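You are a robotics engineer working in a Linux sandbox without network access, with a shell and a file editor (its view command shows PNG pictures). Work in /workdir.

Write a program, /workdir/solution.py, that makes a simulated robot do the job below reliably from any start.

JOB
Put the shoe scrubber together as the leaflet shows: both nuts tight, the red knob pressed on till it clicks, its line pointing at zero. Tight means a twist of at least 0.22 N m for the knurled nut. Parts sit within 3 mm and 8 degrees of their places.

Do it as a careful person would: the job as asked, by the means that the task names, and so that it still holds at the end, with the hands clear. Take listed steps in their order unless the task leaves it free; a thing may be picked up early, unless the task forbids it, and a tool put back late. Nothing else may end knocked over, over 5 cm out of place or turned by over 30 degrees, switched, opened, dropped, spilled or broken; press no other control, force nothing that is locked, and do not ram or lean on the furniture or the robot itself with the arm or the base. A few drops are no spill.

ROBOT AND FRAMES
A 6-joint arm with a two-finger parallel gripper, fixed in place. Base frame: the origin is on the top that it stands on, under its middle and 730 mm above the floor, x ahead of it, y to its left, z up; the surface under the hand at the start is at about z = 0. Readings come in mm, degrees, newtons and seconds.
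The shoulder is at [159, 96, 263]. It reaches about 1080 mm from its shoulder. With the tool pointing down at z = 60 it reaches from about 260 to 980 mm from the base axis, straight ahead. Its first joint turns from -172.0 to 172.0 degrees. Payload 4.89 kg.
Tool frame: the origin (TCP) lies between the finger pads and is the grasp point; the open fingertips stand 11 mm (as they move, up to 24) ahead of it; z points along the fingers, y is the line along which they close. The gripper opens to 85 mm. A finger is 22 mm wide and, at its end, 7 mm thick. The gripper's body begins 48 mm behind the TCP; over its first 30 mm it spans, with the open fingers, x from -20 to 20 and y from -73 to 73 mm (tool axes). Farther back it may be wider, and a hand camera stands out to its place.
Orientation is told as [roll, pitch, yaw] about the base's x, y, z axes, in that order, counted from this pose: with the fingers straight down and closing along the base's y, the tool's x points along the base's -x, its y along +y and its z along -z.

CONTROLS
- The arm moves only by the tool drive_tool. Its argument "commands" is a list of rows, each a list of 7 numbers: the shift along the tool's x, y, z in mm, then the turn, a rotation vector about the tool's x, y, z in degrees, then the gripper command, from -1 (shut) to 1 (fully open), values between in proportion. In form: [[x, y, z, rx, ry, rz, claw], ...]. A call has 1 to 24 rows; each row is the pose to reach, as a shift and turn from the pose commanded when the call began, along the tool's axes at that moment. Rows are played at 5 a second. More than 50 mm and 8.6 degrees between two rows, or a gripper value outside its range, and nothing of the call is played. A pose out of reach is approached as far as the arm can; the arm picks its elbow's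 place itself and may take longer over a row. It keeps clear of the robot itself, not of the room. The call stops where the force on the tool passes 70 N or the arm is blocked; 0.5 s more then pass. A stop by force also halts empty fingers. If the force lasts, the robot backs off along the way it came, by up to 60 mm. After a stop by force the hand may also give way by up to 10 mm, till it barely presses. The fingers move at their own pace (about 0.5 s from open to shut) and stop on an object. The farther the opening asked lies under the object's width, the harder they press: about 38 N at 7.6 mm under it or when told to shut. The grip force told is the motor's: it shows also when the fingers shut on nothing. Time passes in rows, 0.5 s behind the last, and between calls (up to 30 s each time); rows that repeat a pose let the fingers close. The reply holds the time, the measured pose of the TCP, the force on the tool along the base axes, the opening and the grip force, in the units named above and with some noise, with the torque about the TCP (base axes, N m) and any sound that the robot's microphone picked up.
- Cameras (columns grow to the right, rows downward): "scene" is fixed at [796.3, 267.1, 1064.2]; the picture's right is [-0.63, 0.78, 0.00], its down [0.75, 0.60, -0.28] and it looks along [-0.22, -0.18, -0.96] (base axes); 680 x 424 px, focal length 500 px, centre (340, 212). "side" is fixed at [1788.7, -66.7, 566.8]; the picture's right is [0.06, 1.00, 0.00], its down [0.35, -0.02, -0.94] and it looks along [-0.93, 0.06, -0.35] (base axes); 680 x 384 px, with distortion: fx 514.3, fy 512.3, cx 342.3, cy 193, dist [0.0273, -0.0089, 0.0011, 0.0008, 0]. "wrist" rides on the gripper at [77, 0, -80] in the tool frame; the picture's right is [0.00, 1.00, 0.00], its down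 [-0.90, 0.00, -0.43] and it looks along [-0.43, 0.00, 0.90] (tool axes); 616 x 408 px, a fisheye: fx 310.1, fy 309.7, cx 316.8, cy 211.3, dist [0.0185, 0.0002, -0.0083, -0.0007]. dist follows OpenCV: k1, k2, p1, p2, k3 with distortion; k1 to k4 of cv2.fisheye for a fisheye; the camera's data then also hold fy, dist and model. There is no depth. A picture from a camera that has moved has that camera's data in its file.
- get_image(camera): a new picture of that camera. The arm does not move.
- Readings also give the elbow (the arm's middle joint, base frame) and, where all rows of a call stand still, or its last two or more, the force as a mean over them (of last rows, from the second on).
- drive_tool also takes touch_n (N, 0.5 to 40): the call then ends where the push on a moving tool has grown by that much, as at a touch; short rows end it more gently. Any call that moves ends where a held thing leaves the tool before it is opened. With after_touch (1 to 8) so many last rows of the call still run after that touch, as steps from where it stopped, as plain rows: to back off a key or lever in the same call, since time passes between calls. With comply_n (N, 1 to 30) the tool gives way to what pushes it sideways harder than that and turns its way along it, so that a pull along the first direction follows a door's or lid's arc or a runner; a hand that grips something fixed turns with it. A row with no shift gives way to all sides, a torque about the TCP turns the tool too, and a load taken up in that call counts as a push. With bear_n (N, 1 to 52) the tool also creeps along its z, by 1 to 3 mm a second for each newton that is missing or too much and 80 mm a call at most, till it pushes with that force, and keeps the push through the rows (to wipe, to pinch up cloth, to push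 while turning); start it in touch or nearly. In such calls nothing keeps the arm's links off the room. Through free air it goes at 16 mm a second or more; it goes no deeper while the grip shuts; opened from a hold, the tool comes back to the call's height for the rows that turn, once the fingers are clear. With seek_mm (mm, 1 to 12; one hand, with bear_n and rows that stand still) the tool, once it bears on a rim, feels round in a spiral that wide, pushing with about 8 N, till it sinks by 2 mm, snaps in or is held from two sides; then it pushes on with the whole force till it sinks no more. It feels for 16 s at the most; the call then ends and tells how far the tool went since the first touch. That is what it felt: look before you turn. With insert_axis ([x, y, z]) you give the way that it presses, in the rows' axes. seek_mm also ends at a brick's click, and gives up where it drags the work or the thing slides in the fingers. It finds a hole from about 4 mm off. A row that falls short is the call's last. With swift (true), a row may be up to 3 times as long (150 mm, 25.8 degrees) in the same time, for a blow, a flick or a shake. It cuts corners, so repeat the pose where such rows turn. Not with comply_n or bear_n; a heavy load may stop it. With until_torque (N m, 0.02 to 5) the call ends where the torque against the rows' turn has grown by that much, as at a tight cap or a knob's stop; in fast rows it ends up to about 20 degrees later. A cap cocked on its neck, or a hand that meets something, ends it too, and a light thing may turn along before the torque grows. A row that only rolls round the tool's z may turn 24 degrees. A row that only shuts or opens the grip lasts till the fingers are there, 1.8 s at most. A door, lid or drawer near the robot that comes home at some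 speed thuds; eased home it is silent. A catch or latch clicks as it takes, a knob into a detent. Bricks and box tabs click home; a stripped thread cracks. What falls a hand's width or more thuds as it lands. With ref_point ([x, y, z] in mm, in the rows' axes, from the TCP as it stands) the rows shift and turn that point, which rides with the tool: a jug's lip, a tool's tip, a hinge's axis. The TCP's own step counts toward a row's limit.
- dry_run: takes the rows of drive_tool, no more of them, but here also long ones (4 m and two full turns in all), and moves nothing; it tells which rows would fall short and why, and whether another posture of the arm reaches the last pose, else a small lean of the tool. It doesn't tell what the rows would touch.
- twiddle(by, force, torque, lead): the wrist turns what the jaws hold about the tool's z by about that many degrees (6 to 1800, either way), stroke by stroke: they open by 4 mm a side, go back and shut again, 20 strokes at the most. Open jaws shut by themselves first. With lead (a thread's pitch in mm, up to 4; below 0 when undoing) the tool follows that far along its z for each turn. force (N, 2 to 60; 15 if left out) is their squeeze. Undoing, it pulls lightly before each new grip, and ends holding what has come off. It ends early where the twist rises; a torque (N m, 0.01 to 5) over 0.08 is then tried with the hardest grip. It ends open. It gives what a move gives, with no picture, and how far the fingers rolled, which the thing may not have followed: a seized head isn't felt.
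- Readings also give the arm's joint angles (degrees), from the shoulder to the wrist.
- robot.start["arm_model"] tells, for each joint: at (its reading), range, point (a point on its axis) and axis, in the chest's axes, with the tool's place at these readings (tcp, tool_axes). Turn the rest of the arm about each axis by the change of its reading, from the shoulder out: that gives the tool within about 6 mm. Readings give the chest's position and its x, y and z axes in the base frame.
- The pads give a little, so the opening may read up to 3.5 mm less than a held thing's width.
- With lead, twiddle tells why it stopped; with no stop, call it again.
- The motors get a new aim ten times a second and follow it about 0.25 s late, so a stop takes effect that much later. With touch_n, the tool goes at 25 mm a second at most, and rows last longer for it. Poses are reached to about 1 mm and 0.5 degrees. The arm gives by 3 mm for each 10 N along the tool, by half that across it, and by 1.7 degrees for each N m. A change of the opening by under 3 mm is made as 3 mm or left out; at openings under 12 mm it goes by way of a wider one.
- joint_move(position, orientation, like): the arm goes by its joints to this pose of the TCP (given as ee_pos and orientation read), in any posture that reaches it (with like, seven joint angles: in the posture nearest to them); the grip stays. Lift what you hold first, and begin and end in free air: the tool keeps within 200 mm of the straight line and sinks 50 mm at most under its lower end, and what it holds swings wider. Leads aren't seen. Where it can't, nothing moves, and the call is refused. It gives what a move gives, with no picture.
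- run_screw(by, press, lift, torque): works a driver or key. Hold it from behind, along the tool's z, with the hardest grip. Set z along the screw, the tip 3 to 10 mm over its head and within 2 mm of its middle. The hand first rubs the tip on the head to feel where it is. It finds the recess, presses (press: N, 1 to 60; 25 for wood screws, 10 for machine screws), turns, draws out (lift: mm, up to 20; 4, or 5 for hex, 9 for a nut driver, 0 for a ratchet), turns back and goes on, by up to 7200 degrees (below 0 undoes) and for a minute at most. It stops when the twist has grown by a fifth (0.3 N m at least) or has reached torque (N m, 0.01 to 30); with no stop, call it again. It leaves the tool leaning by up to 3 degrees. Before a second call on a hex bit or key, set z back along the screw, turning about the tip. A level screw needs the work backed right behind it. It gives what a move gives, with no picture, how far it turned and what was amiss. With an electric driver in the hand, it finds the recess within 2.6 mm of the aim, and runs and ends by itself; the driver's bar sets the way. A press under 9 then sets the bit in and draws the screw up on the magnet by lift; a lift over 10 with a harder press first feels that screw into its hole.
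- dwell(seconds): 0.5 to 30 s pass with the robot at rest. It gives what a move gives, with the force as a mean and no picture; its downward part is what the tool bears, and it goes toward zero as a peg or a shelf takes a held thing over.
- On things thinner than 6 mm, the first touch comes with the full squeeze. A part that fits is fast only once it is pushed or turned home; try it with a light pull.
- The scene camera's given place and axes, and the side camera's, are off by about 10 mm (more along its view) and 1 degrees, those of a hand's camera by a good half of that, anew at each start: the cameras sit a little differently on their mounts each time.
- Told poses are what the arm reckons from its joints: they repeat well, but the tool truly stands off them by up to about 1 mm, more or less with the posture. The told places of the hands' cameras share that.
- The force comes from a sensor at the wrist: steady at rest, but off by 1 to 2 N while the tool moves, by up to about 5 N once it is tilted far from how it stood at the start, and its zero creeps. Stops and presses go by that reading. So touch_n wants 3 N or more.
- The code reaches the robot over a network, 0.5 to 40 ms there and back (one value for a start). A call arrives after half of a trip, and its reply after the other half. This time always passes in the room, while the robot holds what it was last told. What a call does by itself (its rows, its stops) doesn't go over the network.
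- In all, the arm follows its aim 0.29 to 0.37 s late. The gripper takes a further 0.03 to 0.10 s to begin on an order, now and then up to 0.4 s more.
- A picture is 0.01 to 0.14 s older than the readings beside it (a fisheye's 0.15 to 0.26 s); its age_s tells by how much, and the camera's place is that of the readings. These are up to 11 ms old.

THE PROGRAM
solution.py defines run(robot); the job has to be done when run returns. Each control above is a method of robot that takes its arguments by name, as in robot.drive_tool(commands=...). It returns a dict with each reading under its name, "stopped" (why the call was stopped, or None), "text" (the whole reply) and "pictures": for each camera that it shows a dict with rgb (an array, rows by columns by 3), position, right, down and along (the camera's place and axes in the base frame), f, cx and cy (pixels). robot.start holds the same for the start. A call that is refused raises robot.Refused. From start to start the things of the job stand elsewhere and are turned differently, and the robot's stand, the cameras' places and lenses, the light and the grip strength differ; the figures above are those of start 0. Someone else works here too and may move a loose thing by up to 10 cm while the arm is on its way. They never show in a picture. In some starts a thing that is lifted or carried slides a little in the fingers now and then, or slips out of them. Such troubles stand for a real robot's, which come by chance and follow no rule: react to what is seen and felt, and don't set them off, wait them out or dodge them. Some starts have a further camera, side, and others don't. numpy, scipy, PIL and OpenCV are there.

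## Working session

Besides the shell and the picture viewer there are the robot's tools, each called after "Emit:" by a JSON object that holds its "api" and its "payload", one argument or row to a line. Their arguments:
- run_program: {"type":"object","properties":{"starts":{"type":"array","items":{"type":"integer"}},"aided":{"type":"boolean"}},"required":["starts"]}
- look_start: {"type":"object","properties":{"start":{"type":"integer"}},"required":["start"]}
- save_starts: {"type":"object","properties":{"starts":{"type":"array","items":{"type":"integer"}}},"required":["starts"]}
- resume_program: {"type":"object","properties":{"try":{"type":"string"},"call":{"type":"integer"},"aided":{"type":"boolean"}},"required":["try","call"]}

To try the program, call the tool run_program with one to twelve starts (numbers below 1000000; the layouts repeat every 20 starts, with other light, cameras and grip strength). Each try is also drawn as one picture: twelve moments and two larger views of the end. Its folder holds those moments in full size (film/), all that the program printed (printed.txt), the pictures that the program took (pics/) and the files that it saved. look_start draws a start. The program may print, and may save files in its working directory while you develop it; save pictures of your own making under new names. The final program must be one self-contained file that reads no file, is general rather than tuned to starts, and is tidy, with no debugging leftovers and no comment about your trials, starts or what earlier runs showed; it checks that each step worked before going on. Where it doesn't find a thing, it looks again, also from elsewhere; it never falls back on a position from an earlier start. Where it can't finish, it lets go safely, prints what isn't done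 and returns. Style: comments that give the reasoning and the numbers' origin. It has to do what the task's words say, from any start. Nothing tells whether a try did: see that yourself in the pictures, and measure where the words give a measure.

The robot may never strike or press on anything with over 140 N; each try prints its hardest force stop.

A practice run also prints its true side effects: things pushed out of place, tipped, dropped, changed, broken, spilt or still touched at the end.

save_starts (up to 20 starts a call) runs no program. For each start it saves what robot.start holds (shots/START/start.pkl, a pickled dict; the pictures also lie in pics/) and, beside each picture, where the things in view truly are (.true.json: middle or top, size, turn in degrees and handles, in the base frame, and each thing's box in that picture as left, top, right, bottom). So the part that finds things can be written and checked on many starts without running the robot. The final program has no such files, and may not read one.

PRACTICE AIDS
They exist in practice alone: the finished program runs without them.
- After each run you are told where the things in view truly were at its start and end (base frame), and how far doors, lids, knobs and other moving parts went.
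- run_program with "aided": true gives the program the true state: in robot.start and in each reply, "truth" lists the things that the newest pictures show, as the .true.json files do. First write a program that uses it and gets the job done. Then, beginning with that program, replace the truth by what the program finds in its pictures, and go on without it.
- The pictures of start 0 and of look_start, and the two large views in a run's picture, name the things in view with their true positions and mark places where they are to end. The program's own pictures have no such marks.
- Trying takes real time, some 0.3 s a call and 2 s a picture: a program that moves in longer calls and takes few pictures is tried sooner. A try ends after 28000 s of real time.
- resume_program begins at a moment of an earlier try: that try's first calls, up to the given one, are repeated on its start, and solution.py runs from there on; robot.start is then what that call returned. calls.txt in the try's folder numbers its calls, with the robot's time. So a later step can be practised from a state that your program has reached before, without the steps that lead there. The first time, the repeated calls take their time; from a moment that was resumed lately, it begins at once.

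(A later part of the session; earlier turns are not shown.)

```bash
cd /workdir; ls; wc -l src/*.py dev/*.py; cat dev/build.sh
```

```text
__pycache__
dev
pics
runs
shots
solution.py
src
start0
tmp
    76 src/a_head.py
   160 src/b_view.py
   140 src/c_fit.py
    84 src/d_models.py
   156 src/e_find.py
   212 src/f_arm.py
   240 src/g_bench.py
   325 src/h_job.py
    77 dev/cal0.py
    10 dev/evalbase.py
    17 dev/evalfind.py
    10 dev/evalguard.py
    39 dev/ex1.py
    21 dev/ex2.py
     8 dev/ex3.py
    31 dev/ex4.py
    20 dev/ex5.py
   107 dev/ex6.py
    21 dev/ex7.py
     7 dev/ex7a.py
    14 dev/ex8.py
    29 dev/hook.py
    47 dev/lib0.py
    48 dev/measure_base.py
    38 dev/measure_part.py
    11 dev/mont.py
    29 dev/ortho0.py
  1393 dev/sol.py
    23 dev/util.py
  3393 total
#!/bin/bash
# dev/sol.py: library with DEV lines; solution.py: dev build (default) or clean final build ("final")
cd /workdir; cat src/*.py > dev/sol.py
if [ "$1" = final ]; then grep -v '  # DEV$' dev/sol.py > solution.py; else cat dev/sol.py dev/hook.py $1 > solution.py; fi
```

```bash
cd /workdir; cat src/a_head.py src/b_view.py src/c_fit.py
```

```text
"""Put the shoe scrubber together as its leaflet shows.

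Order of the leaflet: seal collars, blue, yellow and white brush discs, knurled
nuts, splash guard, then speed knob and soap cup.

The hand camera is first calibrated against the arm's own motion. Every part is
then found by its colours, measured by fitting its edges, measured again in the
fingers, brought home by feel, and looked at in its place before the next step.

Lengths are in mm, angles in degrees, forces in N. A pose is a 4 x 4 matrix.
"""
import cv2
import numpy as np
from scipy.optimize import least_squares
from scipy.spatial.transform import Rotation

UP = np.array([0.0, 0.0, 1.0])


# ------------------------------------------------------------------ geometry

def wrap(angle, period=360.0):
    return (angle + period / 2) % period - period / 2


def rot(axis, angle):
    return Rotation.from_euler(axis, angle, degrees=True).as_matrix()


def pose(position, matrix=None):
    result = np.eye(4)
    result[:3, 3] = position
    if matrix is not None:
        result[:3, :3] = matrix
    return result


def upright(x, y, z, yaw=0.0):
    return pose([x, y, z], rot('z', yaw))


def apply(frame, points):
    return np.asarray(points, float) @ frame[:3, :3].T + frame[:3, 3]


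def inverse(frame):
    return pose(-frame[:3, :3].T @ frame[:3, 3], frame[:3, :3].T)


def yaw_of(frame):
    return np.degrees(np.arctan2(frame[1, 0] - frame[0, 1], frame[0, 0] + frame[1, 1]))


def tilt_of(frame):
    return np.degrees(np.arccos(np.clip(frame[2, 2], -1, 1)))


def heading(angle):
    return np.array([np.cos(np.radians(angle)), np.sin(np.radians(angle)), 0.0])


def apart(a, b):
    """Level distance between two points."""
    return float(np.hypot(a[0] - b[0], a[1] - b[1]))


def nudged(frame, step):
    """The frame shifted by step[:3] and turned by step[3:], along its own axes."""
    return frame @ pose(step[:3], Rotation.from_rotvec(step[3:], degrees=True).as_matrix())


def difference(start, end):
    """The step for which nudged(start, step) is end."""
    change = inverse(start) @ end
    return np.r_[change[:3, 3], Rotation.from_matrix(change[:3, :3]).as_rotvec(degrees=True)]


# ------------------------------------------------------------------ pictures

class View:
    """A picture with its camera. The hand camera's also knows the tool's pose."""

    def __init__(self, picture, tool=None, opening=85.0, mount=np.zeros(6)):
        self.rgb = np.asarray(picture['rgb'], np.uint8)
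        self.smooth = cv2.GaussianBlur(self.rgb.astype(np.float32), (0, 0), 0.7)
        self.focal = np.array([picture['f'], picture.get('fy', picture['f'])], float)
        self.centre = np.array([picture['cx'], picture['cy']], float)
        self.fisheye = picture.get('model') == 'fisheye'
        self.dist = np.asarray(picture.get('dist', np.zeros(4)), float)
        u, _, v = np.linalg.svd(np.stack([picture[k] for k in ('right', 'down', 'along')], 1))
        self.told = pose(picture['position'], u @ v)
        self.tool, self.opening = tool, opening
        self.remount(mount)

    def remount(self, mount):
        self.frame = nudged(self.told, mount)
        self.eye = self.frame[:3, 3]

    def bend(self, angle):
        """Factor by which the fisheye stretches a ray's angle off the axis."""
        a2, k = angle * angle, self.dist
        return 1 + a2 * (k[0] + a2 * (k[1] + a2 * (k[2] + a2 * k[3])))

    def project(self, points):
        q = (np.asarray(points, float) - self.eye) @ self.frame[:3, :3]
        if self.fisheye:
            radius = np.hypot(q[..., 0], q[..., 1]) + 1e-9
            angle = np.minimum(np.arctan2(radius, q[..., 2]), 1.4)
            scale = angle * self.bend(angle) / radius
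        else:
            scale = 1 / np.maximum(q[..., 2], 1e-3)
        return q[..., :2] * scale[..., None] * self.focal + self.centre

    def own_rays(self, pixels):
        m = (np.asarray(pixels, float) - self.centre) / self.focal
        radius = np.hypot(m[..., 0], m[..., 1]) + 1e-9
        angle = radius if self.fisheye else np.arctan(radius)
        if self.fisheye:
            for _ in range(6):
                angle = radius / self.bend(angle)
        return np.concatenate([m * (np.sin(angle) / radius)[..., None], np.cos(angle)[..., None]], -1)

    def at_height(self, point, z):
        """Where the line of sight through a point meets the height z."""
        ray = np.asarray(point, float) - self.eye
        return self.eye + ray * ((z - self.eye[2]) / ray[..., 2])[..., None]

    def sees(self, points):
        """Which points lie in the picture and are not behind the fingers."""
        points = np.asarray(points, float)
        uv = self.project(points)
        rows, columns = self.rgb.shape[:2]
        seen = (uv[..., 0] > 3) & (uv[..., 0] < columns - 4) & (uv[..., 1] > 3) & (uv[..., 1] < rows - 4)
        if self.fisheye:
            # The lens's image circle ends 1.06 rad off its axis.
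            seen &= np.linalg.norm((uv - self.centre) / self.focal, axis=-1) < 1.03
        if self.tool is not None:
            to_tool = inverse(self.tool)
            eye, ends = apply(to_tool, self.eye), apply(to_tool, points)
            for low, high in finger_boxes(self.opening):
                seen &= ~crosses_box(eye, ends, low, high)
        return seen

    def sample(self, uv):
        uv = np.asarray(uv, np.float32)
        return cv2.remap(self.smooth, uv[..., 0], uv[..., 1], cv2.INTER_CUBIC, borderMode=cv2.BORDER_REPLICATE)

    def flatten(self, frame, half_x, half_y, cell):
        """The x-y plane of a frame as a map (rows along y), its seen cells and their points."""
        x, y = np.meshgrid(np.arange(-half_x, half_x + cell / 2, cell), np.arange(-half_y, half_y + cell / 2, cell))
        points = apply(frame, np.stack([x, y, 0 * x], -1))
        return self.sample(self.project(points)), self.sees(points), points


def tip_reach(opening):
    """How far the fingertips stand ahead of the TCP: they swing on 57 mm links, from 11 to 24 mm."""
    return np.sqrt(56.8 ** 2 - (opening / 2 - 5.4) ** 2) - 32.3


def finger_boxes(opening):
    """Boxes, in the tool's axes, around the pads, the knuckles and the palm."""
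    tip, inner = tip_reach(opening), opening / 2
    boxes = [([-22, -75, -90], [22, 75, -46])]
    for side in (-1, 1):
        for x, y0, y1, z0, z1 in ((12, inner - 0.5, inner + 13, tip - 40, tip + 1.5),
                                  (21, inner - 9, inner + 36, -50, tip - 37)):
            boxes.append(([-x, min(side * y0, side * y1), z0], [x, max(side * y0, side * y1), z1]))
    return boxes


def crosses_box(eye, ends, low, high):
    """Whether the lines from eye to ends pass through an axis-parallel box."""
    way = ends - eye
    way = np.where(np.abs(way) < 1e-9, 1e-9, way)
    a, b = (np.asarray(low) - eye) / way, (np.asarray(high) - eye) / way
    enter, leave = np.minimum(a, b).max(-1), np.maximum(a, b).min(-1)
    return (enter < leave) & (enter < 1) & (leave > 0)


def calibrate(views):
    """The hand camera's true seat (a step in its own axes) and the share of matches that agree.

    The arm's motion between pictures is known, so the two rays to any spot seen
    twice must meet; the seat is the one that makes them meet best.
    """
    sift = cv2.SIFT_create(1500, contrastThreshold=0.015, enable_precise_upscale=True)
    spots = []
    for view in views:
        view.remount(np.zeros(6))
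        keys, looks = sift.detectAndCompute(cv2.cvtColor(view.smooth, cv2.COLOR_RGB2GRAY).astype(np.uint8), None)
        rays = view.own_rays(np.array([k.pt for k in keys]))
        clear = view.sees(apply(view.frame, rays * 300))
        spots.append((rays[clear], looks[clear]))
    first, second, rays_a, rays_b = [], [], [], []
    for i, one in enumerate(views):
        for j, other in enumerate(views[:i]):
            pairs = [(m.queryIdx, m.trainIdx) for m, n in cv2.BFMatcher().knnMatch(spots[i][1], spots[j][1], k=2)
                     if m.distance < 0.75 * n.distance]
            if not pairs:
                continue
            a, b = spots[i][0][np.array(pairs)[:, 0]], spots[j][0][np.array(pairs)[:, 1]]
            p, q = closest_points(one.eye, a @ one.frame[:3, :3].T, other.eye, b @ other.frame[:3, :3].T)
            # True matches lie on the table's things, and miss by no more than the seat's error explains.
            sound = (np.linalg.norm(p - q, axis=1) < 30) & (p[:, 2] > -60) & (p[:, 2] < min(one.eye[2], other.eye[2]) - 60)
            first += [i] * sound.sum()
            second += [j] * sound.sum()
            rays_a.append(a[sound])
            rays_b.append(b[sound])
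    if len(first) < 60:
        return np.zeros(6), 0
    rays_a, rays_b = np.vstack(rays_a), np.vstack(rays_b)

    def misses(seat):
        frames = np.array([nudged(view.told, seat) for view in views])
        a = np.einsum('nij,nj->ni', frames[first, :3, :3], rays_a)
        b = np.einsum('nij,nj->ni', frames[second, :3, :3], rays_b)
        between = frames[second, :3, 3] - frames[first, :3, 3]
        across_a, across_b = np.cross(between, a), np.cross(between, b)
        return views[0].focal[0] * (across_a * b).sum(1) / np.sqrt((across_a ** 2 + across_b ** 2).sum(1))

    # The seat is off by about 5 mm and 0.6 degrees; that weak pull settles what the views leave open.
    pull = 0.3 / np.array([5, 5, 5, 0.6, 0.6, 0.6])
    seat = np.zeros(6)
    for pixels in (4, 1, 0.5):
        seat = least_squares(lambda s: np.r_[misses(s), s * pull], seat, loss='cauchy', f_scale=pixels).x
    return seat, int((np.abs(misses(seat)) < 0.8).sum())


def closest_points(start_a, rays_a, start_b, rays_b):
    between = start_b - start_a
    cos = (rays_a * rays_b).sum(-1)
    along_a, along_b = rays_a @ between, rays_b @ between
    sin2 = 1 - cos * cos + 1e-9
    return (start_a + rays_a * ((along_a - cos * along_b) / sin2)[..., None],
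            start_b + rays_b * ((cos * along_a - along_b) / sin2)[..., None])


# ------------------------------------------------------------------ fitting edges
# An edge model is a table with one row a sample: point (3), direction along the
# edge (3), direction out of the surface (3) and what is expected across it.

# Inside is darker, brighter, redder, bluer or just different; a bright line; a dark dot.
DARK, BRIGHT, REDDER, BLUER, ANY, LINE, DOT = range(7)


def edge_rows(points, along, out, kind):
    points = np.atleast_2d(np.asarray(points, float))
    return np.hstack([points, np.broadcast_to(along, points.shape), np.broadcast_to(out, points.shape),
                      np.full((len(points), 1), kind)])


def circle(radius, z, kind, count=36, at=(0, 0), hole=False):
    angle = (np.arange(count) + 0.5) * 2 * np.pi / count
    out = np.stack([np.cos(angle), np.sin(angle), 0 * angle], 1)
    return edge_rows(out * radius + [at[0], at[1], z], np.cross(UP, out), -out if hole else out, kind)


def line(start, end, out, kind, count):
    start, end = np.array(start, float), np.array(end, float)
    share = (np.arange(count)[:, None] + 0.5) / count
    return edge_rows(start + (end - start) * share, (end - start) / np.linalg.norm(end - start), out, kind)


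def rectangle(x0, x1, y0, y1, z, kind, counts, inset=0.0, hole=False):
    s = -1 if hole else 1
    return np.vstack([line([x0 + inset, y0, z], [x1 - inset, y0, z], [0, -s, 0], kind, counts[0]),
                      line([x0 + inset, y1, z], [x1 - inset, y1, z], [0, s, 0], kind, counts[0]),
                      line([x0, y0 + inset, z], [x0, y1 - inset, z], [-s, 0, 0], kind, counts[1]),
                      line([x1, y0 + inset, z], [x1, y1 - inset, z], [s, 0, 0], kind, counts[1])])


def facing(edges, eye):
    """Whether the wall under each sample is turned toward the eye."""
    return ((eye - edges[:, :3]) * edges[:, 6:9]).sum(1) > 0


def outline(edges, foot, eye):
    """Outline of a wall whose top edge is given: its foot where the wall is seen, else its top."""
    edges = edges.copy()
    edges[facing(edges, eye), 2] = foot
    return edges


def hidden_by_drum(points, eye, at, radius, z0, z1):
    """Whether an upright cylinder stands between the eye and the points."""
    way = points - eye
    drop = np.minimum(way[:, 2], -1e-6)
    enter, leave = np.clip((z1 - eye[2]) / drop, 0, 1), np.clip((z0 - eye[2]) / drop, 0, 1)
    level = way[:, :2]
    share = np.clip(level @ (np.asarray(at) - eye[:2]) / ((level ** 2).sum(1) + 1e-9), enter, leave)
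    return (leave > enter) & (np.linalg.norm(eye[:2] + level * share[:, None] - at, axis=1) < radius)


def edge_profiles(view, frame, edges, reach):
    """Strength of each sample's edge at half-pixel steps across it."""
    points = apply(frame, edges[:, :3])
    uv = view.project(points)
    along = view.project(points + 0.5 * edges[:, 3:6] @ frame[:3, :3].T) - uv
    along /= np.linalg.norm(along, axis=1, keepdims=True) + 1e-9
    across = np.stack([-along[:, 1], along[:, 0]], 1)
    out = view.project(points + 0.5 * edges[:, 6:9] @ frame[:3, :3].T) - uv
    across *= np.where((across * out).sum(1) < 0, -1, 1)[:, None]
    steps = np.arange(-2 * int(reach) - 5, 2 * int(reach) + 6) / 2
    row = uv[:, None] + across[:, None] * steps[:, None]
    colour = sum(view.sample(row + side * along[:, None]) for side in (-1, 0, 1)) / 3
    # The logarithm makes an edge on a black part count like one on a white part.
    level = np.log(np.maximum(colour, 0) + 25)
    gain = 1 / (colour.mean((1, 2), keepdims=True) + 25)
    slope = (colour[:, 5:-3] - colour[:, 3:-5]) * gain
    grey = slope.mean(2)
    ridge = (level[:, 4:-4] - (level[:, :-8] + level[:, 8:]) / 2).mean(2)
    red = slope[..., 1:].mean(2) - slope[..., 0]
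    kind = edges[:, 9, None]
    strength = np.select([kind == DARK, kind == BRIGHT, kind == REDDER, kind == BLUER, kind == LINE, kind == DOT],
                         [grey, -grey, red, slope[..., 0] - slope[..., 2], ridge, -ridge], np.sqrt((slope ** 2).mean(2)))
    return uv, across, steps[4:-4], strength


def find_edges(view, frame, edges, reach):
    """For each sample: the pixel of the edge near it, the direction across, and its strength."""
    uv, across, steps, strength = edge_profiles(view, frame, edges, reach)
    middle = strength[:, 1:-1]
    peaks = (middle >= strength[:, :-2]) & (middle > strength[:, 2:])
    merit = np.where(peaks, middle, 0) * np.exp(-0.7 * (steps[1:-1] / reach) ** 2)
    best = merit.argmax(1)
    n = np.arange(len(uv))
    before, top, after = strength[n, best], strength[n, best + 1], strength[n, best + 2]
    shift = np.clip(0.5 * (before - after) / np.minimum(before - 2 * top + after, -1e-9), -0.5, 0.5)
    offset = steps[best + 1] + shift / 2
    return uv + across * offset[:, None], across, np.where(merit[n, best] > 0, top, 0)


class Fit:
    """A fitted pose, the share of the model's edges found on it and how many were in sight."""

    def __init__(self, frame, share, count):
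        self.frame, self.share, self.count = frame, share, count
        self.at, self.yaw = frame[:3, 3], yaw_of(frame)


def fit_edges(views, model, frame, leeway, reaches=(4, 3, 2, 2), anchor=None):
    """Move a model's frame till its edges lie on those of the pictures.

    model(eye) gives the edges seen from a point of its frame. leeway tells how
    far each of the six ways may plausibly differ from the anchor.
    """
    anchor = frame if anchor is None else anchor
    stiffness = 1 / np.maximum(np.asarray(leeway, float), 1e-3)
    share, count = 0.0, 0
    for reach in reaches:
        found = []
        for view in views:
            edges = model(apply(inverse(frame), view.eye))
            edges = edges[view.sees(apply(frame, edges[:, :3]))]
            if len(edges):
                found.append((view, edges[:, :3], *find_edges(view, frame, edges, reach)))
        if not found:
            return Fit(frame, 0.0, 0)
        strength = np.concatenate([f[4] for f in found])

        def misses(trial):
            return np.concatenate([((view.project(apply(trial, points)) - uv) * across).sum(1)
                                   for view, points, uv, across, _ in found])

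        for _ in range(3):
            miss = misses(frame)
            slopes = np.stack([misses(nudged(frame, 0.01 * way)) - miss for way in np.eye(6)], 1) / 0.01
            # Neighbouring samples err alike, so each counts as good to a pixel only.
            weight = np.clip(strength / 0.06, 0, 1) ** 2 / (1 + (miss / (0.3 * reach)) ** 2) ** 2
            normal = slopes.T @ (slopes * weight[:, None]) + np.diag(stiffness ** 2)
            pull = slopes.T @ (miss * weight) + stiffness ** 2 * difference(anchor, frame)
            frame = nudged(frame, -np.linalg.solve(normal, pull))
        # Grain makes peaks of about 0.015; a true edge stands out from that.
        share, count = float(np.mean((np.abs(misses(frame)) < 0.9) & (strength > 0.025))), len(strength)
    return Fit(frame, share, count)
```

```bash
cd /workdir; cat src/d_models.py src/e_find.py
```

```text
# ------------------------------------------------------------------ the scrubber's shapes
# Measured on the parts. The base's frame lies on the table under its middle, x toward
# the teal panel, y toward the guard's channel. A part's frame lies in the middle of its top.

BASE_HALF, PANEL_Z, DECK_Z = (160.0, 85.0), 57.5, 58.0
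SPINDLES = ((-100.0, -14.0), (30.0, -14.0))
SPINDLE_HALF, SHOULDER_Z, SPINDLE_TOP = 6.0, 146.0, 164.0
RING, RING_TOP = (124.0, 42.0), 70.0
CHANNEL, CHANNEL_TOP = (-35.0, 62.0), 74.0
KNOB_PIN, KNOB_PIN_TOP = (124.0, -40.0), 70.0
NUT_TOP, THREAD_PITCH = 172.0, 1.25
GUARD_HALF, GUARD_HEIGHT = 99.5, 110.0
HUB = 15.0  # radius of a collar's or disc's hub


def base_edges(eye, stacks=(DECK_Z, DECK_Z), guard=False):
    """Edges of the base that stay in sight when its spindles are stacked to these heights."""
    pin = np.array([*KNOB_PIN, PANEL_Z])
    drain = [[-35.2 + 6 * i, -58 + 6 * j, DECK_Z] for i in (-1, 0, 1) for j in (-1, 0, 1)]
    parts = [outline(circle(25.5, RING_TOP, DARK, 40, RING), PANEL_Z, eye),
             outline(circle(21.3, RING_TOP - 1.5, DARK, 40, RING, hole=True), PANEL_Z, eye),
             outline(rectangle(-140.3, 70.3, 54.5, 69.4, CHANNEL_TOP, DARK, (30, 4), 2), DECK_Z, eye),
             outline(circle(7.8, 59.0, ANY, 16, KNOB_PIN), PANEL_Z, eye),
             edge_rows(drain, [1, 0, 0], [0, 1, 0], DOT), edge_rows(drain, [0, 1, 0], [1, 0, 0], DOT),
             line(pin + [0, 18.5, 0], pin + [0, 21.5, 0], [1, 0, 0], LINE, 3)]
    for (x, y), top in zip(SPINDLES, stacks):
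        for i, j in ((1, 1), (1, -1), (-1, 1), (-1, -1)):
            corner = np.array([x + i * SPINDLE_HALF, y + j * SPINDLE_HALF])
            if top < 130 and ((eye[:2] - corner) * [i, j] > 0).any():
                parts.append(line([*corner, top + 4], [*corner, SHOULDER_Z - 5], [i, -j, 0], ANY, int(140 - top) // 6 + 2))
    edges = np.vstack(parts)
    hidden = np.zeros(len(edges), bool)
    for at, top in zip(SPINDLES, stacks):
        off_spindle = np.linalg.norm(edges[:, :2] - at, axis=1) > 12
        hidden |= off_spindle & hidden_by_drum(edges[:, :3], eye, at, 10, DECK_Z, SPINDLE_TOP + 8)
        if top > DECK_Z:
            hidden |= hidden_by_drum(edges[:, :3], eye, at, 44 if top > 80 else 27, DECK_Z, top - 2)
    if guard:
        hidden |= crosses_box(eye, edges[:, :3], [-137, 58, CHANNEL_TOP], [67, 66, 172])
    return edges[~hidden]


def square_hole(half, kind):
    return rectangle(-half, half, -half, half, 0, kind, (8, 8), 1.0, hole=True)


def collar_edges(eye):
    flange = outline(circle(24.8, -13.2, DARK, 36), -14.3, eye)
    return np.vstack([square_hole(6.9, ANY), circle(14.4, 0, ANY, 24),
                      flange[~hidden_by_drum(flange[:, :3], eye, (0, 0), HUB + 1, -13, 0)]])


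def disc_edges(eye):
    core = circle(22, -13, BRIGHT, 20)
    return np.vstack([square_hole(6.5, BRIGHT), circle(HUB, 0, ANY, 28),
                      core[~hidden_by_drum(core[:, :3], eye, (0, 0), HUB + 1, -13, 0)]])


def nut_edges(eye):
    return np.vstack([circle(8, 0, REDDER, 32), circle(15, -0.5, ANY, 20)])


def knob_edges(eye):
    """The knob's white line runs from its middle toward its y."""
    rim, face = circle(15.4, -1.5, REDDER, 40), circle(14.1, 0, ANY, 32)
    round_edges = np.vstack([rim[~facing(rim, eye)], face[facing(face, eye)]])
    return np.vstack([round_edges[(round_edges[:, 1] < 0) | (np.abs(round_edges[:, 0]) > 3)],
                      line([-1.3, 3.5, 0], [-1.3, 14, 0], [-1, 0, 0], BRIGHT, 10),
                      line([1.3, 3.5, 0], [1.3, 14, 0], [1, 0, 0], BRIGHT, 10),
                      line([-0.6, 2.2, 0], [0.6, 2.2, 0], [0, -1, 0], BRIGHT, 2)])


def cup_edges(eye):
    return np.vstack([circle(20.8, -0.7, ANY, 40), circle(18.4, -0.7, BRIGHT, 40, hole=True)])



def guard_edges(eye):
    """The guard's top runs along its x. A side that is turned to the eye shows the face below instead."""
    top = rectangle(-GUARD_HALF, GUARD_HALF, -1.9, 1.9, 0, BLUER, (30, 4), 0.8)
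    ends = [line([x, 0, -8], [x, 0, -85], [np.sign(x), 0, 0], BLUER, 8) for x in (-GUARD_HALF, GUARD_HALF)]
    steep = abs(eye[1]) < 0.25 * eye[2]
    return top[steep | ~facing(top, eye)] if abs(eye[1]) < 20 else np.vstack([top[steep | ~facing(top, eye)], *ends])


# ------------------------------------------------------------------ finding things by their colours

def ramp(value, low, high):
    return np.clip((value - low) / (high - low), 0, 1)


def tints(rgb):
    """How much each pixel is of each colour. Ratios of the channels do not change with the light.

    As (log red/green, log green/blue): blue is (-0.45, -0.6), teal (-0.45, -0.07), yellow (0.2, 1.2),
    orange (0.6, 0.85), red (0.9, 0), the wood (0.2, 0.3). Colour casts shift these by about 0.05.
    """
    level = np.log(np.maximum(rgb, 0) + 8)
    u, v = level[..., 0] - level[..., 1], level[..., 1] - level[..., 2]
    return {'blue': ramp(-v, 0.2, 0.38) * ramp(-u, 0.05, 0.2),
            'teal': ramp(-u, 0.13, 0.27) * ramp(v - 0.4 * u, -0.04, 0.03),
            'yellow': ramp(v, 0.5, 0.8) * ramp(u, 0.46, 0.36),
            'orange': ramp(u, 0.35, 0.48) * ramp(v, 0.25, 0.45),
            'red': ramp(u, 0.33, 0.55) * ramp(v, 0.36, 0.24),
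            'grey': ramp(np.hypot(u, v), 0.26, 0.14),
            'wood': ramp(u, 0.06, 0.14) * ramp(v, 0.12, 0.2),
            'cool': np.clip(-u - v, 0, 0.3),
            'light': level.mean(-1)}


class Chart:
    """A view's colours, laid out on level planes around a point."""

    def __init__(self, view, centre, reach, cell=2.5):
        self.view, self.centre, self.reach, self.cell = view, centre, reach, cell
        self.planes = {}

    def plane(self, z):
        if z not in self.planes:
            rgb, seen, points = self.view.flatten(upright(*self.centre[:2], z), self.reach, self.reach, self.cell)
            self.planes[z] = tints(rgb), seen.astype(np.float32), points
        return self.planes[z]

    def mean(self, tint, z, kernel, power=1, needed=0.8):
        """Mean of a tint under a kernel, for each place of it; NaN where too little is seen."""
        colours, seen, _ = self.plane(z)
        kernel = kernel.astype(np.float32) / kernel.sum()
        total, share = (cv2.filter2D(layer, -1, kernel, borderType=cv2.BORDER_CONSTANT)
                        for layer in (colours[tint] ** power * seen, seen))
        return total / np.where(share > needed, share, np.nan)

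    def offsets(self, reach):
        steps = np.arange(-int(reach / self.cell), int(reach / self.cell) + 1) * self.cell
        return np.meshgrid(steps, steps)

    def ring(self, tint, z, inner, outer, power=1):
        radius = np.hypot(*self.offsets(outer))
        return self.mean(tint, z, (radius >= inner) & (radius <= outer), power, 0.5 if inner > 15 else 0.8)

    def unevenness(self, z, inner, outer):
        return np.sqrt(np.maximum(self.ring('light', z, inner, outer, 2) - self.ring('light', z, inner, outer) ** 2, 0))

    def peaks(self, score, z, least):
        """(score, point) of the local bests, best first."""
        score = np.nan_to_num(score).astype(np.float32)
        best = (score >= cv2.dilate(score, np.ones((int(50 / self.cell) | 1,) * 2))) & (score > least)
        return sorted(zip(score[best].tolist(), self.plane(z)[2][best]), key=lambda peak: -peak[0])


# Each score is a product of conditions, and near 1 where the part stands.

def coloured_disc_score(tint):
    def score(chart):
        return (chart.ring(tint, 26, 9, 19) * ramp(chart.ring(tint, 14, 25, 38), 0.1, 1)
                * (1 - chart.ring(tint, 8, 47, 56)))
    return score


def white_disc_score(chart):
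    """A bright core with a dark hole, among grey bristles."""
    core = chart.ring('light', 24, 10, 18)
    return (np.tanh((core - chart.ring('light', 14, 27, 38) - chart.unevenness(14, 27, 38) / 2).clip(0) / 0.2)
            * np.tanh((core - chart.ring('light', 30, 0, 5)).clip(0) / 0.25)
            * chart.ring('grey', 24, 0, 20) * ramp(chart.ring('grey', 14, 25, 36), 0.2, 0.7)
            * ramp(chart.unevenness(24, 10, 18), 0.45, 0.15))


def collar_score(chart):
    """A dark patch, as dark toward its rim as within, on an even ground."""
    ground = chart.ring('light', 2, 30, 37) - chart.unevenness(2, 30, 37) / 2
    patch = np.maximum(chart.ring('light', 6, 17, 23), chart.ring('light', 14, 0, 14))
    return (np.tanh((ground - patch).clip(0) / 0.25) * chart.ring('grey', 10, 0, 21)
            * ramp(chart.ring('red', 24, 0, 14), 0.08, 0.01) * ramp(chart.unevenness(10, 8, 21), 0.45, 0.2))


def nut_score(chart):
    """A red cap on a dark body."""
    body = chart.ring('light', 22, 11, 15.5)
    return (ramp(chart.ring('red', 24, 0, 6), 0.05, 1) * ramp(chart.ring('red', 24, 11.5, 16), 0.5, 0)
            * np.tanh((chart.ring('light', 2, 27, 34) - body).clip(0) / 0.3))


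def knob_score(chart):
    return ramp(chart.ring('red', 22, 0, 14), 0.4, 0.95) * ramp(chart.ring('red', 12, 24, 32), 0.5, 0)


def cup_score(chart):
    return ramp(chart.ring('orange', 48, 0, 20), 0.3, 1) * (1 - chart.ring('orange', 48, 26, 34))


def search_base(view, centre, reach):
    """(score, frame) of the base: a teal panel and a teal rim around a deck that is not teal."""
    chart = Chart(view, centre, reach, 5.0)
    colours, seen, points = chart.plane(PANEL_Z)
    east, north = chart.offsets(230)
    best = (0.0, upright(*centre[:2], 0))
    for yaw in range(0, 360, 4):
        cos, sin, _ = heading(yaw)
        x, y = east * cos + north * sin, north * cos - east * sin
        beyond = np.maximum(np.abs(x) - BASE_HALF[0], np.abs(y) - BASE_HALF[1])
        zones = ((0.6, (beyond < -3) & (x > 84)), (0.4, (beyond < 0) & (beyond > -9) & (x < 84)),
                 (-0.8, (beyond < -16) & (x < 68)), (-0.4, (beyond > 15) & (beyond < 40)))
        kernel = sum(weight * zone / zone.sum() for weight, zone in zones).astype(np.float32)
        score = cv2.filter2D(colours['teal'] * seen, -1, kernel, borderType=cv2.BORDER_CONSTANT)
        cell = np.unravel_index(score.argmax(), score.shape)
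        if score[cell] > best[0]:
            best = (float(score[cell]), upright(*points[cell][:2], 0, yaw))
    return best


def search_guard(charts, z):
    """(score, frame) of the guard's top: a line as long as it, bluer in each chart than what lies just beyond."""
    first = charts[0]
    east, north = first.offsets(first.reach)
    layers = []
    for chart in charts:
        colours, seen, _ = chart.plane(z)
        foreign = cv2.dilate(cv2.blur(np.maximum(colours['teal'], colours['blue']), (3, 3)), np.ones((7, 7)))
        layers.append(np.dstack([colours['cool'], seen, foreign]))
    along = np.arange(-50, 51) * first.cell
    kernel = (np.abs(along) < GUARD_HALF) * first.cell / (2 * GUARD_HALF)
    kernel -= (np.abs(along) > GUARD_HALF + 3) * kernel.max()
    best = (0.0, upright(*first.centre[:2], z))
    for yaw in np.arange(0, 180, 1.0):
        frame = upright(*first.centre[:2], z, yaw)
        cos, sin, _ = heading(yaw)
        where = [((offset + first.reach) / first.cell).astype(np.float32)
                 for offset in (east * cos - north * sin, east * sin + north * cos)]
        contrasts = []
        for chart, layer in zip(charts, layers):
            cool, seen, foreign = cv2.split(cv2.remap(layer, *where, cv2.INTER_LINEAR))
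            far_side = north > apply(inverse(frame), chart.view.eye)[1]
            beyond = np.where(far_side, np.roll(cool, -3, 0), np.roll(cool, 3, 0))
            contrasts.append(np.where(seen > 0.99, np.tanh((cool - beyond).clip(0) / 0.08) * ramp(foreign, 0.9, 0.6), 0.3))
        score = cv2.filter2D(np.min(contrasts, 0), -1, kernel[None], borderType=cv2.BORDER_CONSTANT)
        cell = np.unravel_index(score.argmax(), score.shape)
        if score[cell] > best[0]:
            best = (float(score[cell]), frame @ upright(east[cell], north[cell], 0))
    return best
```

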